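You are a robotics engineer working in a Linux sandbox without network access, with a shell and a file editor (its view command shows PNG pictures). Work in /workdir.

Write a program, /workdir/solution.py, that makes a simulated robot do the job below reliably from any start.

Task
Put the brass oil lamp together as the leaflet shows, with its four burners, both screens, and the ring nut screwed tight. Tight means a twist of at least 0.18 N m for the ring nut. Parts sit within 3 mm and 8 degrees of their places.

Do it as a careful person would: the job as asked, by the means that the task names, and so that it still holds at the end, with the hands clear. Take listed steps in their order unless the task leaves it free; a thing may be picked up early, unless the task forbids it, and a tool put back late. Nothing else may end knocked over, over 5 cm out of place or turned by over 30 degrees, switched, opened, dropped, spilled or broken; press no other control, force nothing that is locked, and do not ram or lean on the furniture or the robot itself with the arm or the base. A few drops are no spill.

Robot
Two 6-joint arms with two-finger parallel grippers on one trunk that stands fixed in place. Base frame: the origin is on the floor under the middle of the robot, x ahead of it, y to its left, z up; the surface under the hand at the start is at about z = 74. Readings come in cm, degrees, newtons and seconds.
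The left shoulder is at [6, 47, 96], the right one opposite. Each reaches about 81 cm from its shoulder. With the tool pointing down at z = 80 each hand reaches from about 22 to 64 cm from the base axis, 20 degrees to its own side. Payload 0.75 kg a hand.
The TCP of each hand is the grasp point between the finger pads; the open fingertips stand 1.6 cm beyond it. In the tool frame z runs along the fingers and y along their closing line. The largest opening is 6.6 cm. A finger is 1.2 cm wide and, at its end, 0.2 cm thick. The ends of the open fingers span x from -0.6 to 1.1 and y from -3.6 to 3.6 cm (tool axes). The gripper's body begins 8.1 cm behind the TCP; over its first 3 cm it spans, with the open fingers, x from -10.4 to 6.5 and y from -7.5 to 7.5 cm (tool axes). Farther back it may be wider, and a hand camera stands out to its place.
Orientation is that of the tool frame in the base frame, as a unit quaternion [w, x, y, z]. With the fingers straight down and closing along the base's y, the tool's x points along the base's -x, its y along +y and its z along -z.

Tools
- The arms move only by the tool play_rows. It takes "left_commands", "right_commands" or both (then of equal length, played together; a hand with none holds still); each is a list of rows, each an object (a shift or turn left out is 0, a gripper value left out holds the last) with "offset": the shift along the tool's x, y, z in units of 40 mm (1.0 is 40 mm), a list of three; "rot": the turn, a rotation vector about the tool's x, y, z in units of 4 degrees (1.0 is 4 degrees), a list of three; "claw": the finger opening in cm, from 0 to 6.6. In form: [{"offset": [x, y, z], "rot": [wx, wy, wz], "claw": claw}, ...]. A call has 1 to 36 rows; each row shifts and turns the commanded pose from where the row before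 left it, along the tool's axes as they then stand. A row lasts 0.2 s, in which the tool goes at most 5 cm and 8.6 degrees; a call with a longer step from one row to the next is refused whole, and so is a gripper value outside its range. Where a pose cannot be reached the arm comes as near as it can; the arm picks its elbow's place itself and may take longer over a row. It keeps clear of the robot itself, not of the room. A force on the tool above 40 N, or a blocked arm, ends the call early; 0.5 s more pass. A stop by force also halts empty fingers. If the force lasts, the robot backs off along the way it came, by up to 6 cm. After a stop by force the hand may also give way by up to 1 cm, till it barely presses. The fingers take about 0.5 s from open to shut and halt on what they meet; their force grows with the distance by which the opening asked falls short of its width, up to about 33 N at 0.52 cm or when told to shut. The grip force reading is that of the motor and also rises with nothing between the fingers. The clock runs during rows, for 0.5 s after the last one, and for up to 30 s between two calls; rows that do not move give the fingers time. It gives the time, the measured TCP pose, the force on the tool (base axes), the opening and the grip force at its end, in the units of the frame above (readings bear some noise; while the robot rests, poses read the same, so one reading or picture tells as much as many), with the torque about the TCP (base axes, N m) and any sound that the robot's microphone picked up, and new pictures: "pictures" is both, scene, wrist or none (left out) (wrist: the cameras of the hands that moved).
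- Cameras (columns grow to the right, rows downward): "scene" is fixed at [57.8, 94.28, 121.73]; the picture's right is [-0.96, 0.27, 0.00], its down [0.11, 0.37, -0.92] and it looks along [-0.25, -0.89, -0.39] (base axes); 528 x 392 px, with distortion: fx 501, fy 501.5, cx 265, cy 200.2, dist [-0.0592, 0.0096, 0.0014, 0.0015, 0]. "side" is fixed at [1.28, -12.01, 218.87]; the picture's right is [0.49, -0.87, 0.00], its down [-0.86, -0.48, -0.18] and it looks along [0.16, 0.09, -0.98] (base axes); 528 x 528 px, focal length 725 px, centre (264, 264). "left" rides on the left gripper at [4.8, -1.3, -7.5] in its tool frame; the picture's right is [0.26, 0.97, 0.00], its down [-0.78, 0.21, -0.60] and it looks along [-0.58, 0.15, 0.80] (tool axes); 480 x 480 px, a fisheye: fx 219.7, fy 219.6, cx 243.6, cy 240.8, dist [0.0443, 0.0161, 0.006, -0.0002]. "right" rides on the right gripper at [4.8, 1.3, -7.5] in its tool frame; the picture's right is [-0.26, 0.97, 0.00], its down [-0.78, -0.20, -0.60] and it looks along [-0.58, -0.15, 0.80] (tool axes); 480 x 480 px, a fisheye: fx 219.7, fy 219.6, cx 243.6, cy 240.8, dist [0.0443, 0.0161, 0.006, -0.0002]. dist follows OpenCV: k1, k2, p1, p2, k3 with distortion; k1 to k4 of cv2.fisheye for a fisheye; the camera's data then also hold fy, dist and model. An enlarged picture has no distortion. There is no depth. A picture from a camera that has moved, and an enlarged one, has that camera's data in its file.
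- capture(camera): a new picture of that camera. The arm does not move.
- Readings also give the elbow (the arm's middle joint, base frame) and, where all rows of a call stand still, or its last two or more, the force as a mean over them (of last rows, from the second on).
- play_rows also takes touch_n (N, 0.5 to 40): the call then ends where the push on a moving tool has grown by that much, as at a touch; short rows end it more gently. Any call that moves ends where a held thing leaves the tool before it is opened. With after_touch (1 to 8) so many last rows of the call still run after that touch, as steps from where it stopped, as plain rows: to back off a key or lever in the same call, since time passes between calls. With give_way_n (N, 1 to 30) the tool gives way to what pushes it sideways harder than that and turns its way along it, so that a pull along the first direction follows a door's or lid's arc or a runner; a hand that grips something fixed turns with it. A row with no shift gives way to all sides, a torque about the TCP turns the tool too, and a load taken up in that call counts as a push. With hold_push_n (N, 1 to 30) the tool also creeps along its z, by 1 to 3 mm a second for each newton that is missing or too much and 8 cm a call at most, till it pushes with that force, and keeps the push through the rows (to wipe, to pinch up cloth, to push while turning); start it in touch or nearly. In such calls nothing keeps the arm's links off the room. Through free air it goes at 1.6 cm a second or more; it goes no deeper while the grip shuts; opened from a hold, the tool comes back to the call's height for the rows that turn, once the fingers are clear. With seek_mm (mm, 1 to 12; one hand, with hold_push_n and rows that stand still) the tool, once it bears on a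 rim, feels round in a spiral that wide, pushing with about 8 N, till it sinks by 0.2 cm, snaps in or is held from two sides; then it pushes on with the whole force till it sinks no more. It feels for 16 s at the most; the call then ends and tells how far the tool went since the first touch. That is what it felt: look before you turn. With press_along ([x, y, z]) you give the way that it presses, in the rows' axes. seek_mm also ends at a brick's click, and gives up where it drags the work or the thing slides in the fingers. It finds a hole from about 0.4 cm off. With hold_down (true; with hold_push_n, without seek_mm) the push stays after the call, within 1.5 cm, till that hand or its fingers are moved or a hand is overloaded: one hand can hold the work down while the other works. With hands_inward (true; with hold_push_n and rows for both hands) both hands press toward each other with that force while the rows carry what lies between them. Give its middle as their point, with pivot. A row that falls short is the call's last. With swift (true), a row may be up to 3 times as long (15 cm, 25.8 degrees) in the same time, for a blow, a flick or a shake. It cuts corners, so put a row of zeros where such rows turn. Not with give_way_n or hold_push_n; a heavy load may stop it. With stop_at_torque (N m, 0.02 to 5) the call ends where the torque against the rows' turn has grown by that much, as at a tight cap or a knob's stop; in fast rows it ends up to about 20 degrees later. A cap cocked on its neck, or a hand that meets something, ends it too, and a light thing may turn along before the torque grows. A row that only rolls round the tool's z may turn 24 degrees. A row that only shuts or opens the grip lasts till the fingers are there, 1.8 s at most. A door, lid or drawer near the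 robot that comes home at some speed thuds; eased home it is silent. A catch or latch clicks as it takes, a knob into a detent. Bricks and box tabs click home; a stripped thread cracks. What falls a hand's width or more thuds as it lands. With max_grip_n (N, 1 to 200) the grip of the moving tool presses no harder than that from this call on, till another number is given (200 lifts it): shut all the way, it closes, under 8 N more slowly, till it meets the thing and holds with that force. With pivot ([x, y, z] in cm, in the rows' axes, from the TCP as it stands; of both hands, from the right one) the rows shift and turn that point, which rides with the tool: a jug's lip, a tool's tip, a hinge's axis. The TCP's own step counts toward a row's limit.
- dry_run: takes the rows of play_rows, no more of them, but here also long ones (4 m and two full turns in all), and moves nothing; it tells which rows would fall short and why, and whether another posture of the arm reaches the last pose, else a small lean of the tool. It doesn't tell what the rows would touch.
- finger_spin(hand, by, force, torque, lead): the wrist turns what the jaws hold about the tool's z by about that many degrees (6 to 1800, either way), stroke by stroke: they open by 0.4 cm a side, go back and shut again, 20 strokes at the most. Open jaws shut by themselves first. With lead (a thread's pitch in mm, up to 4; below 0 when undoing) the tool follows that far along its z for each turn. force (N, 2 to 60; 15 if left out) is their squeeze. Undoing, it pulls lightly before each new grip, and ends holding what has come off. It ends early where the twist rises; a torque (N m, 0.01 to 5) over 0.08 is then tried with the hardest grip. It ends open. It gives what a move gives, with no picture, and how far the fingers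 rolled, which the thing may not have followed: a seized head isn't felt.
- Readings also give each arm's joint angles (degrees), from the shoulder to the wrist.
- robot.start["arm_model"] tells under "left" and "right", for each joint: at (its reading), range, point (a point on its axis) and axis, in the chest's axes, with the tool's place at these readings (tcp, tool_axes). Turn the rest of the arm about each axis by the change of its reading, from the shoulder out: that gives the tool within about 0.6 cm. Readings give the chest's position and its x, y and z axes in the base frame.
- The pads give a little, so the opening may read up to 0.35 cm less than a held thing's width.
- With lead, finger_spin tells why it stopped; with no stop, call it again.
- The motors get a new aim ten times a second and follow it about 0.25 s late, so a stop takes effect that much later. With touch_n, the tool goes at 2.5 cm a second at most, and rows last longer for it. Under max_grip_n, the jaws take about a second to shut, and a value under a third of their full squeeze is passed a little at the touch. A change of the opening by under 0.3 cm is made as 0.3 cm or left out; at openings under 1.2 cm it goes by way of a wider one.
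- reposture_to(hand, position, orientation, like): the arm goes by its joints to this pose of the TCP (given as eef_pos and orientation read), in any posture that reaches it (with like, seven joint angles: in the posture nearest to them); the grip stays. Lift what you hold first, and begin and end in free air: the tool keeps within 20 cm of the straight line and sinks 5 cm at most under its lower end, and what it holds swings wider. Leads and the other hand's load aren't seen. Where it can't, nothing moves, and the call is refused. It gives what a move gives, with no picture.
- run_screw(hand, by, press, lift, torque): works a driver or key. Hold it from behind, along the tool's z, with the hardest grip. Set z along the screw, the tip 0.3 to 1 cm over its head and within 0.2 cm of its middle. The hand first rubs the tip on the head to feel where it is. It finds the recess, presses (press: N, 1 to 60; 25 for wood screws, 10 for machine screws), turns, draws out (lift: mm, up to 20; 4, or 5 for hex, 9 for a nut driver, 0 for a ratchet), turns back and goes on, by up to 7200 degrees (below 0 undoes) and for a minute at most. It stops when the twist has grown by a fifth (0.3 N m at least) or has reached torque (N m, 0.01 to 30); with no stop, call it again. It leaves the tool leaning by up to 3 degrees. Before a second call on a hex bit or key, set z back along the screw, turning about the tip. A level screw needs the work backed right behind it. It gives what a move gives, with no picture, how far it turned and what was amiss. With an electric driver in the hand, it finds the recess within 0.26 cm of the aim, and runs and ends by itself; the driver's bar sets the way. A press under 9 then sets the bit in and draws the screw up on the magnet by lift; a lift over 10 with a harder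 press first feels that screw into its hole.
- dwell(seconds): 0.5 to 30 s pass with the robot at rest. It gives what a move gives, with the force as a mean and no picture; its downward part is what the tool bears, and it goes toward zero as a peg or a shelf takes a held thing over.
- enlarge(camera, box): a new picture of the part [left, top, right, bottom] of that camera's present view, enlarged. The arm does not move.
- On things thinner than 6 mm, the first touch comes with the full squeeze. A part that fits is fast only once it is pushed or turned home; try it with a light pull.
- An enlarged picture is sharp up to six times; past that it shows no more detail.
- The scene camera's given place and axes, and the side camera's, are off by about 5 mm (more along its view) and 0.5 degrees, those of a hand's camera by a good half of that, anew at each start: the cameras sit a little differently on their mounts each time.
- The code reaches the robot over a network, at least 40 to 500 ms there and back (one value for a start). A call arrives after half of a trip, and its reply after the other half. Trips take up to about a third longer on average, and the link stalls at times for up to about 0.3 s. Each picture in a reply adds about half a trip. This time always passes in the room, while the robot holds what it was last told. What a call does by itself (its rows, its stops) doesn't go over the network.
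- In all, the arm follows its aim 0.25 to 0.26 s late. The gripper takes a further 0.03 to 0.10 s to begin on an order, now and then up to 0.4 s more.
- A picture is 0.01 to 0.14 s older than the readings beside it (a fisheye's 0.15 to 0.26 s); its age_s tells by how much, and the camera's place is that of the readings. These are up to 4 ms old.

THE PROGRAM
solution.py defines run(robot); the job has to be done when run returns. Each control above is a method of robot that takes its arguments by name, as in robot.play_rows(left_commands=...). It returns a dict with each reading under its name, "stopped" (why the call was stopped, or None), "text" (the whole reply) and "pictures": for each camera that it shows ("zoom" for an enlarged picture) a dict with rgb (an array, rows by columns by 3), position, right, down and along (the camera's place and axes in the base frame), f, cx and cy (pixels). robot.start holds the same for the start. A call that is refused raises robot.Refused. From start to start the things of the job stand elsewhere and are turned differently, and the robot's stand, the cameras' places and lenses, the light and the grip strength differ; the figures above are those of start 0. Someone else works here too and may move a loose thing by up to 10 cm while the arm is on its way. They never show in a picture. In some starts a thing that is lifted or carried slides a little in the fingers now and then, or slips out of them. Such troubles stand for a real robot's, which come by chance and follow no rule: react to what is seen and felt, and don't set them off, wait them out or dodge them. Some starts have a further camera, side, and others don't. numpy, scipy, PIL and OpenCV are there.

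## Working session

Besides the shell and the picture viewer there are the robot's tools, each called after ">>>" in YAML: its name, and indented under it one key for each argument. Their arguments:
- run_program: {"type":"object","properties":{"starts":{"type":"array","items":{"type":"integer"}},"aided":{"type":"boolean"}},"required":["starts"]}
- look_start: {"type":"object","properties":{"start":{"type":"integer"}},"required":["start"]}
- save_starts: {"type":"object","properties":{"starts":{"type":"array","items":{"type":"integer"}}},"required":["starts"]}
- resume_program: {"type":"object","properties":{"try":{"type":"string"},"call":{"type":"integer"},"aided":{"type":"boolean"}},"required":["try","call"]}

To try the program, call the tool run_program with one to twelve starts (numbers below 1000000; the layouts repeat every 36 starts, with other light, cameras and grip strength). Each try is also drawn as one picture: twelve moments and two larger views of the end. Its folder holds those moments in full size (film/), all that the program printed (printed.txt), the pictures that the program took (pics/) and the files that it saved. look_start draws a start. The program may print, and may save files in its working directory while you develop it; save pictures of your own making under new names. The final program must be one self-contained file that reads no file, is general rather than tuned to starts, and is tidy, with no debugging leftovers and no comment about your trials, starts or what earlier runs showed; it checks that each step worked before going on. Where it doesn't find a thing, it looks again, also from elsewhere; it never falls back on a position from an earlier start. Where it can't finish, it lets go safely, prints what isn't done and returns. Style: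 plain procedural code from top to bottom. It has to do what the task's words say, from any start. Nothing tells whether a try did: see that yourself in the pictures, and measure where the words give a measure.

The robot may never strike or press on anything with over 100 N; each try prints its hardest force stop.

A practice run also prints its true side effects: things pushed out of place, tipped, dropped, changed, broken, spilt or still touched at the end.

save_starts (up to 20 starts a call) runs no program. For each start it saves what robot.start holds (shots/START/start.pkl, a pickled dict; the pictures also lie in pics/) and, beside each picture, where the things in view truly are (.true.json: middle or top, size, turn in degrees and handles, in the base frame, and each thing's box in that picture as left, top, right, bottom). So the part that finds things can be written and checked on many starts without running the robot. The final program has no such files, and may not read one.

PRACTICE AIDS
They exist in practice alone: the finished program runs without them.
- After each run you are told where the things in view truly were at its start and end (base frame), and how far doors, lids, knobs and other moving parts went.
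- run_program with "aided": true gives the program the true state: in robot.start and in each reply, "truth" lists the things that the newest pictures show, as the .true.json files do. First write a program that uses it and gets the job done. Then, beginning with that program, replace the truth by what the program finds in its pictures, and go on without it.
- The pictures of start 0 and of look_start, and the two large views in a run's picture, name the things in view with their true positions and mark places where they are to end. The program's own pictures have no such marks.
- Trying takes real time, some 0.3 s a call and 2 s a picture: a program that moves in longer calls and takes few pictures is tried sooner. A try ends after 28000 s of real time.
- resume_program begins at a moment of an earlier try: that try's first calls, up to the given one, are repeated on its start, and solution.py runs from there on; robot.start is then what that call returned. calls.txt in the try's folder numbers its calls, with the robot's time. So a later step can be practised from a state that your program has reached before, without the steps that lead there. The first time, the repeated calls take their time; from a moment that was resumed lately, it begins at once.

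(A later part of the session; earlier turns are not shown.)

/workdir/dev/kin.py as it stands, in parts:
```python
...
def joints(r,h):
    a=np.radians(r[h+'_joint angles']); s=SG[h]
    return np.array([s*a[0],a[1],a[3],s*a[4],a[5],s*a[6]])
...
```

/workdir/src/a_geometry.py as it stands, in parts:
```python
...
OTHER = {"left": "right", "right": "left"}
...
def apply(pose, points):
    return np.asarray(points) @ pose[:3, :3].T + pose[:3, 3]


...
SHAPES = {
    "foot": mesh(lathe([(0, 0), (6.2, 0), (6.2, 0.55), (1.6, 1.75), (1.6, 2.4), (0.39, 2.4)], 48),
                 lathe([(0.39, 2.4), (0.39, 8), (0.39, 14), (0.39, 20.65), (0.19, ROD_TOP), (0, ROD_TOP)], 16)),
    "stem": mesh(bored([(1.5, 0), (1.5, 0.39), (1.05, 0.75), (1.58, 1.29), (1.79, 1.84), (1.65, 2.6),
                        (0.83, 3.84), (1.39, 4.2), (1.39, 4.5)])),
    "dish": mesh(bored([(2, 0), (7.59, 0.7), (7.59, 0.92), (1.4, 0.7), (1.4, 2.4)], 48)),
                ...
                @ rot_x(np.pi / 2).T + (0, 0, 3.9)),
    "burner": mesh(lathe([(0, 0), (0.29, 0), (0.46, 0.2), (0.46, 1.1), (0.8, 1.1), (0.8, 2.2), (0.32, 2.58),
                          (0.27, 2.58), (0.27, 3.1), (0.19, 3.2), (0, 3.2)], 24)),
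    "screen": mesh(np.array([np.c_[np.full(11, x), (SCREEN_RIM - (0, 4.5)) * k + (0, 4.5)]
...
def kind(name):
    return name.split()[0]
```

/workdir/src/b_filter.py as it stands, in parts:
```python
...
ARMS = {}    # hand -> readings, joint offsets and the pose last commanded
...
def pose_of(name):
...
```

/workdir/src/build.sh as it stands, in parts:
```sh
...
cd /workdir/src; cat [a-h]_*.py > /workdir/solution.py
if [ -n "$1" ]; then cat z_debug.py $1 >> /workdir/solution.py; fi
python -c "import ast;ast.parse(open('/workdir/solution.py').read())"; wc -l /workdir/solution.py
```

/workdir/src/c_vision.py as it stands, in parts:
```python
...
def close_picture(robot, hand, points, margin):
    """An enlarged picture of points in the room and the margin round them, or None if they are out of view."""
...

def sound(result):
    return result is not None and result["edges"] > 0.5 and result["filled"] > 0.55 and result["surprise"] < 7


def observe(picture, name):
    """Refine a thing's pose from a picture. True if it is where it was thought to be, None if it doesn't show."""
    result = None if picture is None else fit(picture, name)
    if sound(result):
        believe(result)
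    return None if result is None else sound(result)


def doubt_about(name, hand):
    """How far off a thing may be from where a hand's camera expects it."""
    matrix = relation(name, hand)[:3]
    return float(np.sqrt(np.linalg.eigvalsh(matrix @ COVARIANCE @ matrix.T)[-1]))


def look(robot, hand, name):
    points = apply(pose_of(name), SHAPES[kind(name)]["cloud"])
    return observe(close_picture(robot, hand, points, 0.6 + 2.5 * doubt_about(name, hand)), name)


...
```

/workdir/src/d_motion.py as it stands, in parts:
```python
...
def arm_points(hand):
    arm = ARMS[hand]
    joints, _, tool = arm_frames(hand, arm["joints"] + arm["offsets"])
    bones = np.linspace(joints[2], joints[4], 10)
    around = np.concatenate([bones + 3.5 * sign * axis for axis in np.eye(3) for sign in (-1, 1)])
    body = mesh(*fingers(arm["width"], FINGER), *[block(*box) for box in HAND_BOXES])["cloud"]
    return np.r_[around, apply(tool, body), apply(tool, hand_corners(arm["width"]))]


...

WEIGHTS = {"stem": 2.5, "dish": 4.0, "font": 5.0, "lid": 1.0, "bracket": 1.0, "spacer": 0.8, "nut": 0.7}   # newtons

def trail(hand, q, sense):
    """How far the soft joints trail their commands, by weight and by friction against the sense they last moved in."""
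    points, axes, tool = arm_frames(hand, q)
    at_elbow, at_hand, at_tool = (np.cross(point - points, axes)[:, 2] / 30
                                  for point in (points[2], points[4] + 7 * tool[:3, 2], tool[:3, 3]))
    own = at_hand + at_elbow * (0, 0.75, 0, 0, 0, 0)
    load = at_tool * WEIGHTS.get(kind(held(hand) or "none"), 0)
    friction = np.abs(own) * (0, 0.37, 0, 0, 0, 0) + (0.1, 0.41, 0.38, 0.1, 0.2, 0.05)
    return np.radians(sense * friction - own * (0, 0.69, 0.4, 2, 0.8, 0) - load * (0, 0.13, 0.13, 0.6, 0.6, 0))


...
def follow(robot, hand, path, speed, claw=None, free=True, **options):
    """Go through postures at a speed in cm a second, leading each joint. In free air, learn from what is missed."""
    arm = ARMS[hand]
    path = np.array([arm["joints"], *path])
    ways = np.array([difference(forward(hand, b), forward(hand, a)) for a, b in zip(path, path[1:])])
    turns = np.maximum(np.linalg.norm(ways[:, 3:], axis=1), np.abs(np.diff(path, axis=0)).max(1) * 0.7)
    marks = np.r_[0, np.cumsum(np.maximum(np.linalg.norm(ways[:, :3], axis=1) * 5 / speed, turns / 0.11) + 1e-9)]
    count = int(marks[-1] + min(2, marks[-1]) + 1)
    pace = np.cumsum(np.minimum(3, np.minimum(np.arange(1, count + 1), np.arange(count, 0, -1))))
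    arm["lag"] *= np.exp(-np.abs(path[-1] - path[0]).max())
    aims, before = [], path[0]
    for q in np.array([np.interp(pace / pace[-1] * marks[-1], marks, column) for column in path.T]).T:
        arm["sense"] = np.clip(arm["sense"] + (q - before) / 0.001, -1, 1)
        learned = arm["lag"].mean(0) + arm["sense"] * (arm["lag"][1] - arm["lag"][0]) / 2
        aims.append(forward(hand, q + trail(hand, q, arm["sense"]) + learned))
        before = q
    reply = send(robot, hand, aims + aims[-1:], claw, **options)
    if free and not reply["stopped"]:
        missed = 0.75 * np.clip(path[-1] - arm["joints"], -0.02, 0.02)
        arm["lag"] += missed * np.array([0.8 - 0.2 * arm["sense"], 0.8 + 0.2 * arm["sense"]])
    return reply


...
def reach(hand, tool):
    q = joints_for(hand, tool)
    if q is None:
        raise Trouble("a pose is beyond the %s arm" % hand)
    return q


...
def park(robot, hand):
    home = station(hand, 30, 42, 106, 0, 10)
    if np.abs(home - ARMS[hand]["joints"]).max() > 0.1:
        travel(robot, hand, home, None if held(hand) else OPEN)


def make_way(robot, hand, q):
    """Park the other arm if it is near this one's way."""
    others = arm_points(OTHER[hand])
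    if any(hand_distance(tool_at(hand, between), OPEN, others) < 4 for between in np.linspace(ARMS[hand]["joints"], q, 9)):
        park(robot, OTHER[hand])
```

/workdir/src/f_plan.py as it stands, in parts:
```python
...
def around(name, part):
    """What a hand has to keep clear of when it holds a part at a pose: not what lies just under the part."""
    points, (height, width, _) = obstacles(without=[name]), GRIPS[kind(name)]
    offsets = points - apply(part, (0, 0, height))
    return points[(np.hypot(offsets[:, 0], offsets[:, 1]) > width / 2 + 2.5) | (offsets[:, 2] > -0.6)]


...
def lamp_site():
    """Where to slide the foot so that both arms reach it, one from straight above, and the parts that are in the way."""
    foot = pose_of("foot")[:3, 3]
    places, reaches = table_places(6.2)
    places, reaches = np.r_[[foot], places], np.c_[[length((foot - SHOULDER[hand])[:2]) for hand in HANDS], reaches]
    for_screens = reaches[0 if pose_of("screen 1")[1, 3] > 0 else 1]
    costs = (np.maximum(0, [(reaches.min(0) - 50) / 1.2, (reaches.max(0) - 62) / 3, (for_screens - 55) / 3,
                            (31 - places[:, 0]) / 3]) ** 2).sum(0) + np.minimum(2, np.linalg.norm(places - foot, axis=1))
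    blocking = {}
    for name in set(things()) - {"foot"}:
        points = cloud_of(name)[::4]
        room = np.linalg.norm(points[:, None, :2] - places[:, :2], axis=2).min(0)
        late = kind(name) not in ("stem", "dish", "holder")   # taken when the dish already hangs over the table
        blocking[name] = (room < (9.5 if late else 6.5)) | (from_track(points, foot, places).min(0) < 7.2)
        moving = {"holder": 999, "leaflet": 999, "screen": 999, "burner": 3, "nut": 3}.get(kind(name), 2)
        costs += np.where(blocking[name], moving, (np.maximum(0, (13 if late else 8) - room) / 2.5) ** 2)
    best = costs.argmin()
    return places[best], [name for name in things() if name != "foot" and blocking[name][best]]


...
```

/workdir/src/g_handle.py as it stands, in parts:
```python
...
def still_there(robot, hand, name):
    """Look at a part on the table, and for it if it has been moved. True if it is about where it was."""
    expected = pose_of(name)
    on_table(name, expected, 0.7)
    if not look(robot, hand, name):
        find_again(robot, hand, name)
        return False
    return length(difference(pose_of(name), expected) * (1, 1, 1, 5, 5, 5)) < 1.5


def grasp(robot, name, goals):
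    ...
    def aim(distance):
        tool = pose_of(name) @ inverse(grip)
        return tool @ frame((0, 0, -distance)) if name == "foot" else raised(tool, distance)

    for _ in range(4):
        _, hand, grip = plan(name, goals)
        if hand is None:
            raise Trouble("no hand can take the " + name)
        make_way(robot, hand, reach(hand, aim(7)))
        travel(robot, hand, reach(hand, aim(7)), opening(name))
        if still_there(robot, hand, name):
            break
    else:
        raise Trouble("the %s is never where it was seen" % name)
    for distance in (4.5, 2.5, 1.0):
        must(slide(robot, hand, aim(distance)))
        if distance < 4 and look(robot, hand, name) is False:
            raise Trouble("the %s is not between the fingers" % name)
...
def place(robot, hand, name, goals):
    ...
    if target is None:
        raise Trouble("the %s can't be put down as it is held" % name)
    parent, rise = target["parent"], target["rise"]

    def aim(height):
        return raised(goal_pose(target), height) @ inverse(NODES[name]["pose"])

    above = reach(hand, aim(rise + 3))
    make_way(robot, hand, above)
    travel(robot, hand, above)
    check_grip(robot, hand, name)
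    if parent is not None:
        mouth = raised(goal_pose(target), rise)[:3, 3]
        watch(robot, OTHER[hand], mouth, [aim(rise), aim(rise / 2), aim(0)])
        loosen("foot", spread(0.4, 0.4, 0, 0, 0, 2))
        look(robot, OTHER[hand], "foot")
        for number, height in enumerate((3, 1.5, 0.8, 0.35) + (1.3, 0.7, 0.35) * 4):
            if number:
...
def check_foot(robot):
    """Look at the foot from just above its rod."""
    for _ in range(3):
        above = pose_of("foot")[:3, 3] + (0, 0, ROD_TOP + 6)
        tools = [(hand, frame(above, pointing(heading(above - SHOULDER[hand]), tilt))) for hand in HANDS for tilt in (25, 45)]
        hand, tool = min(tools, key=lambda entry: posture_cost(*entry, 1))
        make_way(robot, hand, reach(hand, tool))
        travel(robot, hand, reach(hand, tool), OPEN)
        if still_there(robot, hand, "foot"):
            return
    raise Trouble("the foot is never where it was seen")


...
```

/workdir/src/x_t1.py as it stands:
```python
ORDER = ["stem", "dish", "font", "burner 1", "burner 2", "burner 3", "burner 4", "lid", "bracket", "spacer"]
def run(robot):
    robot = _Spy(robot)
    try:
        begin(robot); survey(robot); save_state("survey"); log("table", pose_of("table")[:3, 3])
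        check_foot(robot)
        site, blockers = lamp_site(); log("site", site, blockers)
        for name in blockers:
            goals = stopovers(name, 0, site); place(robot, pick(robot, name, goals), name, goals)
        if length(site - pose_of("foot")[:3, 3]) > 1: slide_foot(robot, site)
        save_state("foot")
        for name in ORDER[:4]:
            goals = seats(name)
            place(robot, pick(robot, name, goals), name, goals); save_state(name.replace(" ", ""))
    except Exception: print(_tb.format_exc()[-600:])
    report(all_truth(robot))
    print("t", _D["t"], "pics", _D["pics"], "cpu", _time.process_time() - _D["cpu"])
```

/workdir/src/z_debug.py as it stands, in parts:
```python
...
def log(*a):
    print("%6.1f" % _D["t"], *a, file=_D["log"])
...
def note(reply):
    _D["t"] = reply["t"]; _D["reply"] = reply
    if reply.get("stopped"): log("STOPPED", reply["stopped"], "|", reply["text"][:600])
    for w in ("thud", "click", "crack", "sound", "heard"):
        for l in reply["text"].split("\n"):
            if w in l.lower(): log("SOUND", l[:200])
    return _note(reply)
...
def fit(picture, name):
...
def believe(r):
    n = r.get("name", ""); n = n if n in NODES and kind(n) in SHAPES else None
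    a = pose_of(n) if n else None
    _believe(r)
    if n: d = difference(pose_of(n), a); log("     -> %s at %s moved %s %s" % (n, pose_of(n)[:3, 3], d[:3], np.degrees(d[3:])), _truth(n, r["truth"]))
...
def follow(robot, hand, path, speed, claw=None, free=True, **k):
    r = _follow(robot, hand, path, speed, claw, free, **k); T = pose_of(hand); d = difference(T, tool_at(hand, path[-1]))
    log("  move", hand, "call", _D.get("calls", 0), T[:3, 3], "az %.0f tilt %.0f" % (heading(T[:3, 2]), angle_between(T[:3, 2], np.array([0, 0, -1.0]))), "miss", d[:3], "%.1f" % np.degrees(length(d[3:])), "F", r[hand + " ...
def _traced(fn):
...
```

```bash
cd /workdir; for s in 0 1; do echo == $s; sed -n '/STATE survey/,/offsets/p' runs/014_start$s/log.txt | grep -v "fit f\|  ->" | cut -c1-170 | head -34; done
```

```text
== 0
  75.2 STATE survey call 80
  75.2 table [17.  0. 74.]
  75.2 > check_foot
  82.8   move left call 81 [ 27.15  -0.19 100.93] az -66 tilt 25 miss [ 0.01  0.11 -0.16] 0.2 F [-4.9, 12.2, -4.0] w 6.59 lag [ 0.06  0.09 -0.34 -0.21 -0.05 -0.01  0.26  
  82.8 site [26.7 -1.5 74. ] []
  82.8 > slide_foot
  82.8 > grasp foot
  86.2   move left call 83 [26.08  1.49 88.39] az -60 tilt 20 miss [ 0.02 -0.09  0.13] 0.1 F [2.2, -2.4, 5.0] w 2.82 lag [ 0.03  0.04 -0.12  0.08 -0.05 -0.04 -0.01  0.  ]
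  88.3   move left call 85 [26.5   0.71 85.93] az -60 tilt 20 miss [ 0.01 -0.06  0.03] 0.2 F [-5.3, 10.4, 2.3] w 2.82 lag [-0.01 -0.02  0.05  0.17 -0.16 -0.22 -0.14 -0.08
  90.1   move left call 86 [26.72  0.16 84.38] az -61 tilt 20 miss [-0.11 -0.02  0.36] 0.6 F [-6.5, 15.5, 6.3] w 2.82 lag [ 0.26  0.43 -0.23 -0.01  0.32  0.07  0.06  0.04
  92.1   move left call 88 [27.26 -0.75 83.45] az -60 tilt 21 miss [ 0.15 -0.44  0.84] 1.3 F [-9.6, 16.2, 13.1] w 2.82 lag [0.54 0.89 0.09 0.18 0.31 0.09 0.19 0.12]
  93.9   move left call 90 [27.34 -0.88 83.17] az -61 tilt 21 miss [ 0.08 -0.34  1.12] 1.4 F [-7.3, 11.2, 16.6] w 2.82 lag [1.04 1.72 0.1  0.19 0.33 0.13 0.26 0.24]
  95.3   move left call 91 [27.54 -1.2  82.89] az -60 tilt 22 miss [ 0.22 -0.56  1.17] 1.8 F [-7.9, 16.6, 21.8] w 2.82 lag [ 1.45  2.41  0.4   0.36  0.07 -0.28  0.51  0.3
  96.5   move left call 92 [27.16 -0.05 82.48] az -59 tilt 19 miss [ 0.    0.31 -0.13] 0.7 F [1.3, -3.5, 4.3] w 2.82 lag [ 1.46  2.39  0.27  0.16 -0.15 -0.41  0.31  0.07]
  97.7   move left call 93 [27.3  -0.47 81.65] az -60 tilt 20 miss [ 0.04  0.07 -0.4 ] 0.4 F [-5.9, 12.0, 13.0] w 2.82 lag [ 1.22  1.98  0.33  0.19  0.14 -0.23  0.38  0.1
  99.2 STOPPED stopped in row 2 (left hand): the force on the tool passed its limit at 40 N (the readings are from after the stop); the commanded pose is now the measured
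left_eef_pos: [27.47, -0.87, 81.97]
left_orientation: [0.154, 0.495, 0.85, -0.091]
left_wrist_force: [-2.8, 5.2, 8.4]
left_torque: [-0.49, -0.2, 0.02]
left_gripper_width: 2.82
left_gripper_force: 0.0
left_joint angles: [66.6, 32.4, 0.0, 93.2, -3.5, 34.0, 8.7]
left_elbow: [14.4, 27.61, 118.08]
right_eef_pos: [50.96, -32.94, 106.63]
right_orientation: [-0.143, 0.786, -0.579, -0.164]
right_wrist_force: [-7.8, -1.5, -4.5]
right_torque: [0.11, -0.25, -0.1]
right_gripper_width: 6.56
right_gripper_force: 0.1
right_joint angles: [7.1, 23.4, 0.0, 59.7, 25.2, 98.5, -96.8]
right_elbow: [23.31, -4
  99.2   move left call 94 [27.34 -0.62 81.78] az -60 tilt 20 miss [0.02 0.02 0.06] 0.3 F [-2.8, 5.2, 8.4] w 2.82 lag [ 1.21  1.96  0.32  0.19  0.13 -0.23  0.37  0.11]
  99.2 < grasp TROUBLE the arm was stopped: stopped in row 2 (left hand): the force on the tool passed its limit at 40 N (the readings are from after the stop); the comma
== 1
  74.4 STATE survey call 72
  74.4 table [22.  0. 74.]
  74.4 > check_foot
  82.5   move left call 73 [ 53.33   7.57 100.97] az -40 tilt 45 miss [ 0.05  0.06 -0.15] 0.6 F [-10.6, 9.3, -1.8] w 6.57 lag [-0.16 -0.19  0.22  0.18 -0.05 -0.04 -0.38 -
  82.5 site [30.2  3.  74. ] ['stem', 'burner 4']
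  82.5 > pick stem
  82.5 > grasp stem
  88.4   move left call 75 [ 30.04  41.78 106.1 ] az -1 tilt 10 miss [ 0.03 -0.22  0.11] 0.2 F [8.6, -3.1, 3.8] w 6.57 lag [-0.09 -0.09  0.18  0.23 -0.03 -0.03 -0.15 -0.0
  93.0   move right call 76 [36.11  7.   83.89] az 60 tilt 30 miss [-0.14 -0.11 -0.09] 0.3 F [1.4, 1.2, 3.7] w 5.59 lag [ 0.06  0.12 -0.23 -0.31 -0.07 -0.02  0.01  0.03]
  96.9   move right call 78 [38.95  5.93 83.89] az 30 tilt 35 miss [ 0.04  0.01 -0.1 ] 0.2 F [-6.1, -13.8, 1.3] w 5.59 lag [-0.06 -0.09  0.03 -0.05 -0.02 -0.01 -0.03 -0.0
 101.6   move right call 80 [41.72  4.88 83.81] az 60 tilt 30 miss [ 0.03  0.07 -0.2 ] 0.2 F [-8.7, -11.6, 1.0] w 5.59 lag [-0.18 -0.3   0.23  0.12  0.06  0.11 -0.01 -0.0
 103.9   move right call 82 [41.7   4.7  81.74] az 60 tilt 30 miss [-0.01  0.01  0.2 ] 0.4 F [1.8, 2.8, 4.2] w 5.59 lag [-0.   -0.01  0.02 -0.23 -0.04 -0.05  0.36  0.21]
 105.7   move right call 83 [41.6   4.56 79.39] az 60 tilt 30 miss [-0.1  -0.14 -0.15] 0.5 F [-7.8, -10.3, 3.4] w 5.59 lag [-0.02 -0.04 -0.03 -0.24 -0.12 -0.2   0.02  0.0
 107.6   move right call 85 [41.71  4.6  78.01] az 60 tilt 30 miss [-0.01 -0.1  -0.02] 0.3 F [-8.7, -10.5, 4.4] w 5.59 lag [-0.01 -0.01 -0.01 -0.23 -0.06 -0.09 -0.25 -0.1
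 109.3   move right call 87 [41.81  4.76 77.49] az 60 tilt 30 miss [0.09 0.08 0.06] 0.3 F [-3.7, -4.3, 3.9] w 5.59 lag [-0.03 -0.05  0.05 -0.17 -0.09 -0.14 -0.07 -0.05]
 110.4   move right call 88 [41.74  4.69 77.01] az 60 tilt 30 miss [ 0.02  0.01 -0.07] 0.1 F [-4.9, -4.9, 3.9] w 5.59 lag [-0.07 -0.11  0.05 -0.17 -0.1  -0.16  0.05  0.02
 111.9   jaws right 0 -> 3.5 33.0 [0.7, -1.1, 5.4]
 114.2   move right call 90 [41.98  5.03 81.77] az 59 tilt 31 miss [0.24 0.33 0.78] 1.1 F [0.7, 1.0, -8.8] w 3.5 lag [0.24 0.08 0.41 0.06 0.31 0.1  0.11 0.13]
 114.2 > place right stem
 118.0   move right call 92 [26.68 17.95 81.54] az 90 tilt 31 miss [-0.07  0.14  0.58] 0.5 F [-9.9, -23.3, -0.4] w 3.5 lag [ 0.39  0.46  0.16 -0.02  0.13 -0.04  0.1   0.1
 120.9   move right call 94 [26.69 17.86 78.05] az 90 tilt 30 miss [-0.02  0.07  0.05] 0.3 F [-7.8, -17.4, 1.6] w 3.5 lag [ 0.37  0.43  0.15 -0.02  0.12 -0.04  0.09  0.13
 120.9 down 1 [-0.01  0.07  0.05] [-7.8, -17.4, 1.6]
 122.6   move right call 95 [26.69 17.92 77.24] az 90 tilt 30 miss [-0.02  0.12  0.14] 0.5 F [-6.1, -15.3, 2.9] w 3.5 lag [ 0.36  0.42  0.15 -0.02  0.12 -0.03  0.09  0.12
 122.6 down 0.1 [-0.02  0.12  0.13] [-6.1, -15.3, 2.9]
 122.6 > let_go right stem
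 124.2   jaws right 4.58 -> 4.6 0.1 [-2.0, -4.6, -0.8]
 126.5   move right call 97 [26.6  15.83 80.31] az 90 tilt 30 miss [-0.09  0.03 -0.11] 0.2 F [9.3, 20.7, -4.7] w 4.6 lag [ 0.11  0.23  0.28  0.25  0.18  0.11 -0.16 -0.04]
 126.5 > pick burner 4
 126.5 > grasp burner 4
 132.6   move left call 99 [42.65 -0.43 84.12] az -60 tilt 10 miss [ 0.12  0.16 -0.03] 0.4 F [-11.5, 15.1, 1.8] w 3.57 lag [-0.    0.01 -0.06 -0.01 -0.06 -0.04 -0.03 -0.0
 134.8   move left call 101 [42.65 -0.99 81.78] az -60 tilt 10 miss [-0.05 -0.04  0.13] 0.1 F [-11.3, 16.6, 1.4] w 3.57 lag [ 0.01  0.02  0.11  0.09 -0.01 -0.01 -0.25 -0.
 136.7   move left call 102 [42.68 -1.07 79.7 ] az -60 tilt 10 miss [-0.01 -0.13  0.05] 0.5 F [1.0, -2.9, 3.8] w 3.57 lag [ 0.03  0.06  0.09  0.07  0.03  0.02 -0.02 -0.01
 138.1   move left call 104 [42.68 -1.03 79.11] az -60 tilt 10 miss [ 0.   -0.07  0.95] 0.5 F [3.6, -5.6, 2.8] w 3.57 lag [ 0.46  0.78  0.06  0.02  0.07  0.08 -0.46 -0.28
 139.5   move left call 106 [42.67 -1.03 79.01] az -60 tilt 10 miss [-0.01 -0.07  1.45] 0.5 F [3.4, -4.4, 3.5] w 3.57 lag [ 0.97  1.62  0.04 -0.02  0.1   0.14 -1.28 -0.77
```

```bash
cd /workdir/src; python - <<'E'
import re
def sub(f,a,b,n=1):
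    s=open(f).read(); assert a in s,(f,a); open(f,'w').write(s.replace(a,b,n))
# burner shape and wick colour
sub('a_geometry.py','''(0.8, 1.1), (0.8, 2.2), (0.32, 2.58),
                          (0.27, 2.58), (0.27, 3.1), (0.19, 3.2), (0, 3.2)], 24)),''','''(0.8, 1.1), (0.8, 2.2), (0.45, 2.5),
                          (0.25, 2.5), (0.25, 3.2), (0, 3.2)], 24)),''')
sub('c_vision.py','''def sound(result):
    return result is not None and result["edges"] > 0.5 and result["filled"] > 0.55 and result["surprise"] < 7


def observe(picture, name):
    """Refine a thing's pose from a picture. True if it is where it was thought to be, None if it doesn't show."""
    result = None if picture is None else fit(picture, name)
    if sound(result):
        believe(result)
    return None if result is None else sound(result)
''','''def sound(result, surprise=4.5):
    return result is not None and result["edges"] > 0.5 and result["filled"] > 0.5 and result["surprise"] < surprise


def observe(picture, name, surprise=4.5):
    """Refine a thing's pose from a picture. True if it is where it was thought to be, None if it doesn't show."""
    result = None if picture is None else fit(picture, name)
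    if sound(result, surprise):
        believe(result)
    return None if result is None else sound(result, surprise)
''')
sub('c_vision.py','''def look(robot, hand, name):
    points = apply(pose_of(name), SHAPES[kind(name)]["cloud"])
    return observe(close_picture(robot, hand, points, 0.6 + 2.5 * doubt_about(name, hand)), name)''','''def look(robot, hand, name, surprise=4.5):
    points = apply(pose_of(name), SHAPES[kind(name)]["cloud"])
    return observe(close_picture(robot, hand, points, 0.6 + 2.5 * doubt_about(name, hand)), name, surprise)''')
sub('d_motion.py','(0, 0.13, 0.13, 0.6, 0.6, 0)','(0, 0.065, 0.065, 0.3, 0.3, 0)')
sub('d_motion.py','"stem": 2.5,','"stem": 2.1,')
sub('d_motion.py','''        arm["lag"] += missed * np.array([0.8 - 0.2 * arm["sense"], 0.8 + 0.2 * arm["sense"]])
''','''        arm["lag"] = np.clip(arm["lag"] + missed * (0.8 + 0.2 * np.outer((-1, 1), arm["sense"])), -0.02, 0.02)
''')
sub('d_motion.py','''    bones = np.linspace(joints[2], joints[4], 10)
    around = np.concatenate([bones + 3.5 * sign * axis for axis in np.eye(3) for sign in (-1, 1)])''','''    bones = np.r_[np.linspace(joints[2], joints[4], 10), np.linspace(joints[4], apply(tool, (0, 0, -14)), 3)]
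    around = np.concatenate([bones + 6 * sign * axis for axis in np.eye(3) for sign in (-1, 1)])''')
s=open('d_motion.py').read(); i=s.index('\n\ndef make_way'); open('d_motion.py','w').write(s[:i])
sub('f_plan.py','''    offsets = points - apply(part, (0, 0, height))
''','''    own = SHAPES[kind(name)]["cloud"]
    points = np.r_[points, apply(part, own[own[:, 2] > height + 4])]
    offsets = points - apply(part, (0, 0, height))
''')
sub('f_plan.py','''+ np.minimum(2, np.linalg.norm(places - foot, axis=1))''','''+ 3.0 * (places != foot).any(1)''')
sub('g_handle.py','if not look(robot, hand, name):\n        find_again','if not look(robot, hand, name, 3.2):\n        find_again')
s=open('g_handle.py').read()
s=s.replace('        make_way(robot, hand, reach(hand, aim(7)))\n','        park(robot, OTHER[hand])\n').replace('    make_way(robot, hand, above)\n','').replace('        make_way(robot, hand, reach(hand, tool))\n','        park(robot, OTHER[hand])\n').replace('    make_way(robot, hand, reach(hand, tool))\n','')
open('g_handle.py','w').write(s)
sub('z_debug.py','log("STOPPED", reply["stopped"], "|", reply["text"][:600])','log("STOPPED", reply["stopped"])')
sub('z_debug.py',''', "lag", np.degrees(ARMS[hand]["lag"][:, 1:5].T.ravel()))''',''')''')
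sub('x_t1.py','ORDER[:4]','ORDER')
E
grep -n make_way *.py; python - <<'E'
import sys; sys.path.insert(0,'/workdir/dev')
exec(open('/workdir/dev/lib.py').read())
c=SHAPES['foot']['cloud']; print((c[:,2]>3).sum(), np.sort(c[c[:,2]>3,2]).round(1))
E
./build.sh x_t1.py
```

```text
54 [ 3.6  3.6  4.4  4.4  5.1  5.2  5.3  5.9  6.   6.   6.8  6.8  7.6  7.6  8.2  8.3  9.1  9.1  9.2  9.9 10.  10.  10.8 10.8 10.9 11.7 11.7 12.5 12.6 12.6 13.3 13.4 13.5 14.1 14.1 14.2 15.  15.1 15.1
 15.9 16.  16.1 16.9 17.  17.9 17.9 18.  18.8 18.9 18.9 19.7 19.8 19.9 20.8]
1545 /workdir/solution.py
```

>>> run_program:
  starts: [0,1,2,3]

```text
start 0: the program ran to its end; ended at 376 s after 284 calls; force stops 0; side effects: lamp burner is still touched; picture: runs/015_start0/film.png
truly, at the start (base frame, cm): lamp foot middle [27.6, -0.4, 84.5], turned -89.0 degrees; baluster stem middle [20.4, 19.4, 76.2], turned -78.0 degrees; drip dish middle [30.9, 36.5, 75.2], turned 148.0 degrees; oil font middle [37.8, 18.6, 76.1], turned -2.0 degrees; wick burner middle [43.1, 4.8, 75.6], turned 166.0 degrees; wick burner middle [34.1, 9.1, 75.6], turned 20.0 degrees; wick burner middle [28.4, 14.6, 75.6], turned 82.0 degrees; wick burner middle [42.6, -31.1, 75.6], turned -30.0 degrees; copper lid middle [49.7, 27.9, 74.9], turned -88.0 degrees; screen bracket middle [26.5, -29.0, 74.7], turned 12.0 degrees; ball spacer middle [52.0, -27.6, 75.4], turned 48.0 degrees; green screen middle [37.1, -12.7, 78.2], turned -87.0 degrees; green screen middle [37.4, -18.7, 78.2], turned -87.0 degrees; ring nut middle [39.4, -2.5, 74.9], turned -165.0 degrees; burner holder middle [31.5, -15.7, 74.8], turned -87.0 degrees; leaflet middle [69.3, 0.9, 87.3], turned -76.0 degrees
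truly, at the end (base frame, cm): lamp foot middle [27.6, -0.4, 84.5], turned -89.0 degrees; baluster stem middle [27.6, -0.5, 78.8], turned -47.0 degrees; drip dish middle [27.6, -0.5, 82.3], turned -29.0 degrees; oil font middle [27.6, -0.4, 85.6], turned 0.0 degrees; wick burner middle [43.1, 4.8, 75.6], turned 166.0 degrees; wick burner middle [23.1, 3.8, 91.1], turned 48.0 degrees; wick burner middle [28.4, 14.6, 75.6], turned 82.0 degrees; wick burner middle [23.2, -4.8, 87.1], turned 14.0 degrees; copper lid middle [49.7, 27.9, 74.9], turned -88.0 degrees; screen bracket middle [26.5, -29.0, 74.7], turned 12.0 degrees; ball spacer middle [52.0, -27.6, 75.4], turned 48.0 degrees; green screen middle [37.1, -12.7, 78.2], turned -87.0 degrees; green screen middle [37.4, -18.7, 78.2], turned -87.0 degrees; ring nut middle [39.4, -2.5, 74.9], turned -165.0 degrees; burner holder middle [31.5, -15.7, 74.8], turned -87.0 degrees
Traceback (most recent call last):
  File "solution.py", line 1542, in run
    place(robot, pick(robot, name, goals), name, goals); save_state(name.replace(" ", ""))
    ~~~~~^^^^^^^^^^^^^^^^^^^^^^^^^^^^^^^^^^^^^^^^^^^^^^
  File "solution.py", line 1524, in wrapped
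    try: return fn(*a, **k)
                ~~^^^^^^^^^
  File "solution.py", line 1382, in place
    check_grip(robot, hand, name)
    ~~~~~~~~~~^^^^^^^^^^^^^^^^^^^
  File "solution.py", line 1327, in check_grip
    raise Trouble("the %s has slipped" % name)
<run_path>.Trouble: the burner 2 has slipped

t 374.0 pics 170 cpu 86.059031622

start 1: the program ran to its end; ended at 279 s after 189 calls; force stops 1, the hardest at 40 N; side effects: lamp stem is still touched; lamp foot is still touched; picture: runs/015_start1/film.png
truly, at the start (base frame, cm): lamp foot middle [52.6, 7.1, 84.5], turned -7.0 degrees; baluster stem middle [35.8, 7.2, 76.2], turned -141.0 degrees; drip dish middle [34.1, 37.7, 75.2], turned 84.0 degrees; oil font middle [52.3, 24.0, 76.1], turned 41.0 degrees; wick burner middle [31.7, 26.5, 75.6], turned -160.0 degrees; wick burner middle [36.1, -23.0, 75.6], turned -147.0 degrees; wick burner middle [46.2, -22.5, 75.6], turned -129.0 degrees; wick burner middle [42.0, -0.9, 75.6], turned 38.0 degrees; copper lid middle [55.2, 47.1, 74.9], turned -86.0 degrees; screen bracket middle [57.6, -13.3, 74.7], turned -116.0 degrees; ball spacer middle [48.8, -17.4, 75.4], turned 151.0 degrees; green screen middle [39.5, -8.0, 78.2], turned -76.0 degrees; green screen middle [40.9, -13.8, 78.2], turned -76.0 degrees; ring nut middle [38.7, -31.7, 74.9], turned 142.0 degrees; burner holder middle [34.6, -12.0, 74.8], turned -76.0 degrees
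truly, at the end (base frame, cm): lamp foot middle [37.1, 3.1, 84.2], turned -5.0 degrees; baluster stem middle [28.8, 1.4, 89.6], turned 54.0 degrees; drip dish middle [34.1, 37.7, 75.2], turned 84.0 degrees; oil font middle [52.3, 24.0, 76.1], turned 41.0 degrees; wick burner middle [31.7, 26.5, 75.6], turned -160.0 degrees; wick burner middle [36.1, -23.0, 75.6], turned -147.0 degrees; wick burner middle [46.2, -22.5, 75.6], turned -129.0 degrees; wick burner middle [35.8, 19.9, 75.6], turned 38.0 degrees; copper lid middle [55.2, 47.1, 74.9], turned -86.0 degrees; screen bracket middle [57.6, -13.3, 74.7], turned -116.0 degrees; ball spacer middle [48.8, -17.4, 75.4], turned 151.0 degrees; green screen middle [39.5, -8.0, 78.2], turned -76.0 degrees; green screen middle [40.9, -13.8, 78.2], turned -76.0 degrees; ring nut middle [38.7, -31.7, 74.9], turned 142.0 degrees; burner holder middle [34.6, -12.0, 74.8], turned -76.0 degrees
ck(robot, name, goals), name, goals); save_state(name.replace(" ", ""))
    ~~~~~^^^^^^^^^^^^^^^^^^^^^^^^^^^^^^^^^^^^^^^^^^^^^^
  File "solution.py", line 1524, in wrapped
    try: return fn(*a, **k)
                ~~^^^^^^^^^
  File "solution.py", line 1404, in place
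    must(r)
    ~~~~^^^
  File "solution.py", line 821, in must
    raise Trouble("the arm was stopped: %s" % reply["stopped"])
<run_path>.Trouble: the arm was stopped: stopped in row 12 (left hand): the force on the tool passed its limit at 40 N (the readings are from after the stop); the commanded pose is now the measured one

t 278.5 pics 106 cpu 52.453857205

start 2: the program ran to its end; ended at 234 s after 258 calls; force stops 0; side effects: none; picture: runs/015_start2/film.png
truly, at the start (base frame, cm): lamp foot middle [38.2, 9.9, 84.5], turned 169.0 degrees; baluster stem middle [49.9, 4.1, 76.2], turned 169.0 degrees; drip dish middle [34.8, 39.9, 75.2], turned 122.0 degrees; oil font middle [54.1, 26.2, 76.1], turned 10.0 degrees; wick burner middle [24.6, 15.5, 75.6], turned -116.0 degrees; wick burner middle [53.5, -14.8, 75.6], turned -152.0 degrees; wick burner middle [44.2, 25.3, 75.6], turned 70.0 degrees; wick burner middle [49.4, 9.4, 75.6], turned 85.0 degrees; copper lid middle [60.3, 39.8, 74.9], turned -71.0 degrees; screen bracket middle [48.5, -24.8, 74.7], turned 31.0 degrees; ball spacer middle [27.9, -22.3, 75.4], turned -127.0 degrees; green screen middle [41.1, -5.0, 78.2], turned -91.0 degrees; green screen middle [41.0, -11.0, 78.2], turned -91.0 degrees; ring nut middle [61.1, -6.3, 74.9], turned 72.0 degrees; burner holder middle [35.3, -7.6, 74.8], turned -91.0 degrees; leaflet middle [76.4, 5.1, 87.3], turned -90.0 degrees
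truly, at the end (base frame, cm): lamp foot middle [38.2, 9.9, 84.5], turned 169.0 degrees; baluster stem middle [49.9, 4.1, 76.2], turned 169.0 degrees; drip dish middle [34.8, 39.9, 75.2], turned 122.0 degrees; oil font middle [54.1, 26.2, 76.1], turned 10.0 degrees; wick burner middle [24.6, 15.5, 75.6], turned -116.0 degrees; wick burner middle [53.5, -14.8, 75.6], turned -152.0 degrees; wick burner middle [44.2, 25.3, 75.6], turned 70.0 degrees; wick burner middle [49.4, 9.4, 75.6], turned 85.0 degrees; copper lid middle [60.3, 39.8, 74.9], turned -71.0 degrees; screen bracket middle [48.5, -24.8, 74.7], turned 31.0 degrees; ball spacer middle [27.9, -22.3, 75.4], turned -127.0 degrees; green screen middle [41.1, -5.0, 78.2], turned -91.0 degrees; green screen middle [41.0, -11.0, 78.2], turned -91.0 degrees; ring nut middle [61.1, -6.3, 74.9], turned 72.0 degrees
  ~~~~~~~~~~~^^^^^^^^^^^^^^^^^^^
  File "solution.py", line 1272, in still_there
    find_again(robot, hand, name)
    ~~~~~~~~~~^^^^^^^^^^^^^^^^^^^
  File "solution.py", line 1524, in wrapped
    try: return fn(*a, **k)
                ~~^^^^^^^^^
  File "solution.py", line 1264, in find_again
    search(robot, [kind(name)])
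    ~~~~~~^^^^^^^^^^^^^^^^^^^^^
  File "solution.py", line 1524, in wrapped
    try: return fn(*a, **k)
                ~~^^^^^^^^^
  File "solution.py", line 1049, in search
    raise Trouble("not found: " + ", ".join(missing(kinds)))
<run_path>.Trouble: not found: foot

t 231.1 pics 215 cpu 72.83503896299999

start 3: the program ran to its end; ended at 785 s after 580 calls; force stops 0; side effects: none; picture: runs/015_start3/film.png
truly, at the start (base frame, cm): lamp foot middle [51.1, 3.4, 84.5], turned 95.0 degrees; baluster stem middle [32.9, 10.8, 76.2], turned -15.0 degrees; drip dish middle [40.3, 28.8, 75.2], turned 91.0 degrees; oil font middle [57.5, 24.9, 76.1], turned -175.0 degrees; wick burner middle [39.6, -27.3, 75.6], turned -131.0 degrees; wick burner middle [37.0, -3.8, 75.6], turned 69.0 degrees; wick burner middle [39.3, 0.6, 75.6], turned 55.0 degrees; wick burner middle [62.2, 5.5, 75.6], turned 108.0 degrees; copper lid middle [65.0, 42.0, 74.9], turned -75.0 degrees; screen bracket middle [57.1, -17.1, 74.7], turned 95.0 degrees; ball spacer middle [30.5, 1.4, 75.4], turned 170.0 degrees; green screen middle [48.7, -10.4, 78.2], turned -87.0 degrees; green screen middle [49.1, -16.3, 78.2], turned -87.0 degrees; ring nut middle [48.8, -25.8, 74.9], turned 89.0 degrees; burner holder middle [43.1, -13.4, 74.8], turned -87.0 degrees
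truly, at the end (base frame, cm): lamp foot middle [35.7, 7.0, 84.5], turned 94.0 degrees; baluster stem middle [35.7, 7.0, 78.8], turned -15.0 degrees; drip dish middle [35.7, 7.0, 82.3], turned 118.0 degrees; oil font middle [35.7, 7.0, 85.6], turned 131.0 degrees; wick burner middle [35.3, 0.8, 87.1], turned -88.0 degrees; wick burner middle [29.5, 7.4, 87.1], turned 29.0 degrees; wick burner middle [36.1, 13.2, 87.1], turned 69.0 degrees; wick burner middle [41.9, 6.6, 87.1], turned 44.0 degrees; copper lid middle [35.7, 7.0, 88.6], turned -125.0 degrees; screen bracket middle [35.7, 7.0, 90.2], turned 124.0 degrees; ball spacer middle [35.7, 7.0, 92.3], turned 165.0 degrees; green screen middle [48.7, -10.4, 78.2], turned -87.0 degrees; green screen middle [49.1, -16.3, 78.2], turned -87.0 degrees; ring nut middle [48.8, -25.8, 74.9], turned 89.0 degrees; burner holder middle [43.1, -13.4, 74.8], turned -87.0 degrees
t 783.5 pics 307 cpu 154.92028344599998
```

```bash
cd /workdir; sed -n '/> slide_foot/,/offsets/p' runs/015_start1/log.txt | grep -v "fit f\|  ->" | cut -c1-150 | sed -n '8,70p'
```

```text
 184.6   move left call 135 [55.09  9.79 81.6 ] az -105 tilt 55 miss [0.06 0.03 0.11] 0.4 F [-10.6, 5.4, 3.8] w 2.66
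 185.7   jaws left 0 -> 0.68 33.6 [-11.1, 5.8, 4.4]
 196.2   move left call 138 [31.31  4.04 81.88] az -103 tilt 55 miss [0.92 0.35 0.21] 1.9 F [13.8, -6.4, -9.5] w 0.68
 196.2 > let_go left foot
 197.3   jaws left 1.78 -> 1.86 2.2 [7.4, -7.0, -9.6]
 199.4   move left call 140 [31.46  6.81 84.38] az -103 tilt 55 miss [-0.03 -0.11  0.18] 0.4 F [7.4, -7.5, -6.9] w 1.79
 199.4 STATE foot call 141
 199.4 > pick stem
 199.4 > grasp stem
 215.9   move left call 143 [27.93 18.91 84.2 ] az 75 tilt 55 miss [-0.11  0.06  0.18] 0.3 F [1.0, -2.6, 4.3] w 5.59
 218.5   move left call 145 [28.74 19.64 81.35] az 75 tilt 55 miss [-0.03 -0.04  0.  ] 0.2 F [1.1, -4.1, 3.4] w 5.59
 220.1   move left call 146 [28.77 19.74 79.35] az 75 tilt 55 miss [-0.01  0.06  0.  ] 0.2 F [-4.3, 9.4, 4.1] w 5.59
 222.3   move left call 148 [28.75 19.85 77.83] az 75 tilt 55 miss [-0.04  0.14 -0.01] 0.2 F [-4.4, 9.0, 5.0] w 5.59
 224.0   move left call 150 [28.81 19.7  77.25] az 75 tilt 55 miss [ 0.03 -0.01  0.  ] 0.1 F [-4.2, 10.3, 5.0] w 5.59
 225.0   move left call 151 [28.8  19.7  76.89] az 75 tilt 55 miss [ 0.02 -0.01 -0.  ] 0.2 F [-2.9, 8.6, 5.5] w 5.59
 226.5   jaws left 0 -> 3.5 32.7 [-3.9, 11.9, 7.3]
 228.8   move left call 153 [28.84 19.6  80.93] az 74 tilt 55 miss [ 0.   -0.04  0.04] 0.3 F [4.5, -11.5, -9.9] w 3.5
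 228.8 > place left stem
 244.5   move left call 156 [ 31.66   3.74 101.2 ] az -148 tilt 55 miss [-0.05 -0.08  0.22] 0.4 F [2.5, -2.7, 2.0] w 3.5
 244.5 > watch right
 250.0   move right call 158 [ 34.66  -4.95 100.49] az 105 tilt 40 miss [-0.07 -0.03 -0.16] 0.5 F [-8.2, -8.1, -1.7] w 6.61
 250.0 off 3 [-0.09 -0.06 -0.01] [0.12 0.41 0.34] [[False, True], [False, False]]
 252.9   move left call 162 [31.69  3.79 99.59] az -149 tilt 55 miss [-0.03 -0.03  0.07] 0.1 F [2.5, -2.6, 2.7] w 3.5
 252.9 off 1.5 [-0.04 -0.03  0.08] [-0.13  0.16 -0.01] [[False, True], [False, False]]
 255.3   move left call 165 [31.65  3.8  98.9 ] az -149 tilt 55 miss [-0.06 -0.02  0.09] 0.3 F [2.1, -3.2, 2.3] w 3.5
 255.3 off 0.8 [-0.07 -0.03  0.09] [-0.27  0.25  0.11] [[False, True], [False, False]]
 257.6   move left call 168 [31.76  3.89 98.32] az -149 tilt 55 miss [ 0.05  0.08 -0.04] 0.3 F [1.1, -0.2, 1.1] w 3.5
 257.6 off 0.35 [ 0.05  0.09 -0.04] [ 0.17 -0.2  -0.17] [[False, True], [False, False]]
 260.1   move left call 171 [31.7   3.96 99.31] az -149 tilt 55 miss [-0.01  0.14 -0.  ] 0.2 F [-1.4, 1.2, -9.0] w 3.5
 261.4   move left call 172 [31.68  3.89 98.7 ] az -149 tilt 55 miss [-0.04  0.07 -0.02] 0.1 F [0.6, -0.8, 1.8] w 3.5
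 261.4 off 0.7 [-0.03  0.08 -0.02] [ 0.08 -0.06  0.03] [[False, True], [False, False]]
 263.5   move left call 175 [31.71  3.83 98.31] az -149 tilt 55 miss [-0.    0.02 -0.05] 0.2 F [-0.7, 2.5, 0.4] w 3.5
 263.5 off 0.35 [-0.01  0.03 -0.05] [0.22 0.1  0.1 ] [[False, True], [False, False]]
 266.4   move left call 178 [31.72  3.72 97.32] az -149 tilt 55 miss [ 0.01 -0.1   0.01] 0.3 F [2.6, -2.0, 2.1] w 3.5
 266.4 down 18.000000000000004 [ 0.01 -0.1   0.01] [2.6, -2.0, 2.1]
 266.4 off [ 0.01 -0.11  0.01] [-0.2  -0.15 -0.12]
 270.4   move left call 181 [31.7   3.76 92.93] az -149 tilt 55 miss [-0.02 -0.06  0.09] 0.6 F [2.8, -1.2, 1.5] w 3.5
 270.4 down 13.525000000000002 [-0.02 -0.06  0.09] [2.8, -1.2, 1.5]
 270.4 off [-0.   -0.07  0.09] [-0.42 -0.4  -0.29]
 274.4   move left call 184 [31.8   3.32 90.45] az -147 tilt 55 miss [ 0.08 -0.49  2.09] 4.0 F [4.9, -2.6, 19.6] w 3.5
 274.4 down 9.050000000000002 [ 0.08 -0.49  2.09] [4.9, -2.6, 19.6]
 274.4 off [ 0.17 -0.66  2.09] [-3.44 -1.91 -0.86]
 278.5 STOPPED stopped in row 12 (left hand): the force on the tool passed its limit at 40 N (the readings are from after the stop); the commanded pos
 278.5   move left call 187 [31.91  2.79 90.15] az -145 tilt 56 miss [ 0.19 -1.02  6.25] 9.4 F [-2.9, 1.8, 5.0] w 3.5
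 278.5 down 4.575000000000003 [ 0.19 -1.02  6.25] [-2.9, 1.8, 5.0]
 278.5 < place TROUBLE the arm was stopped: stopped in row 12 (left hand): the force on the tool passed its limit at 40 N (the readings are from after
 278.5 left offsets [ 2.55  0.21 -0.32 -0.48 -1.56  1.9 ] sd [0.18 0.18 0.28 0.11 0.18 0.26] mount [ 4.78 -0.99 -7.36] [0.02 0.03 0.05] lag [[-0.04, 0
```

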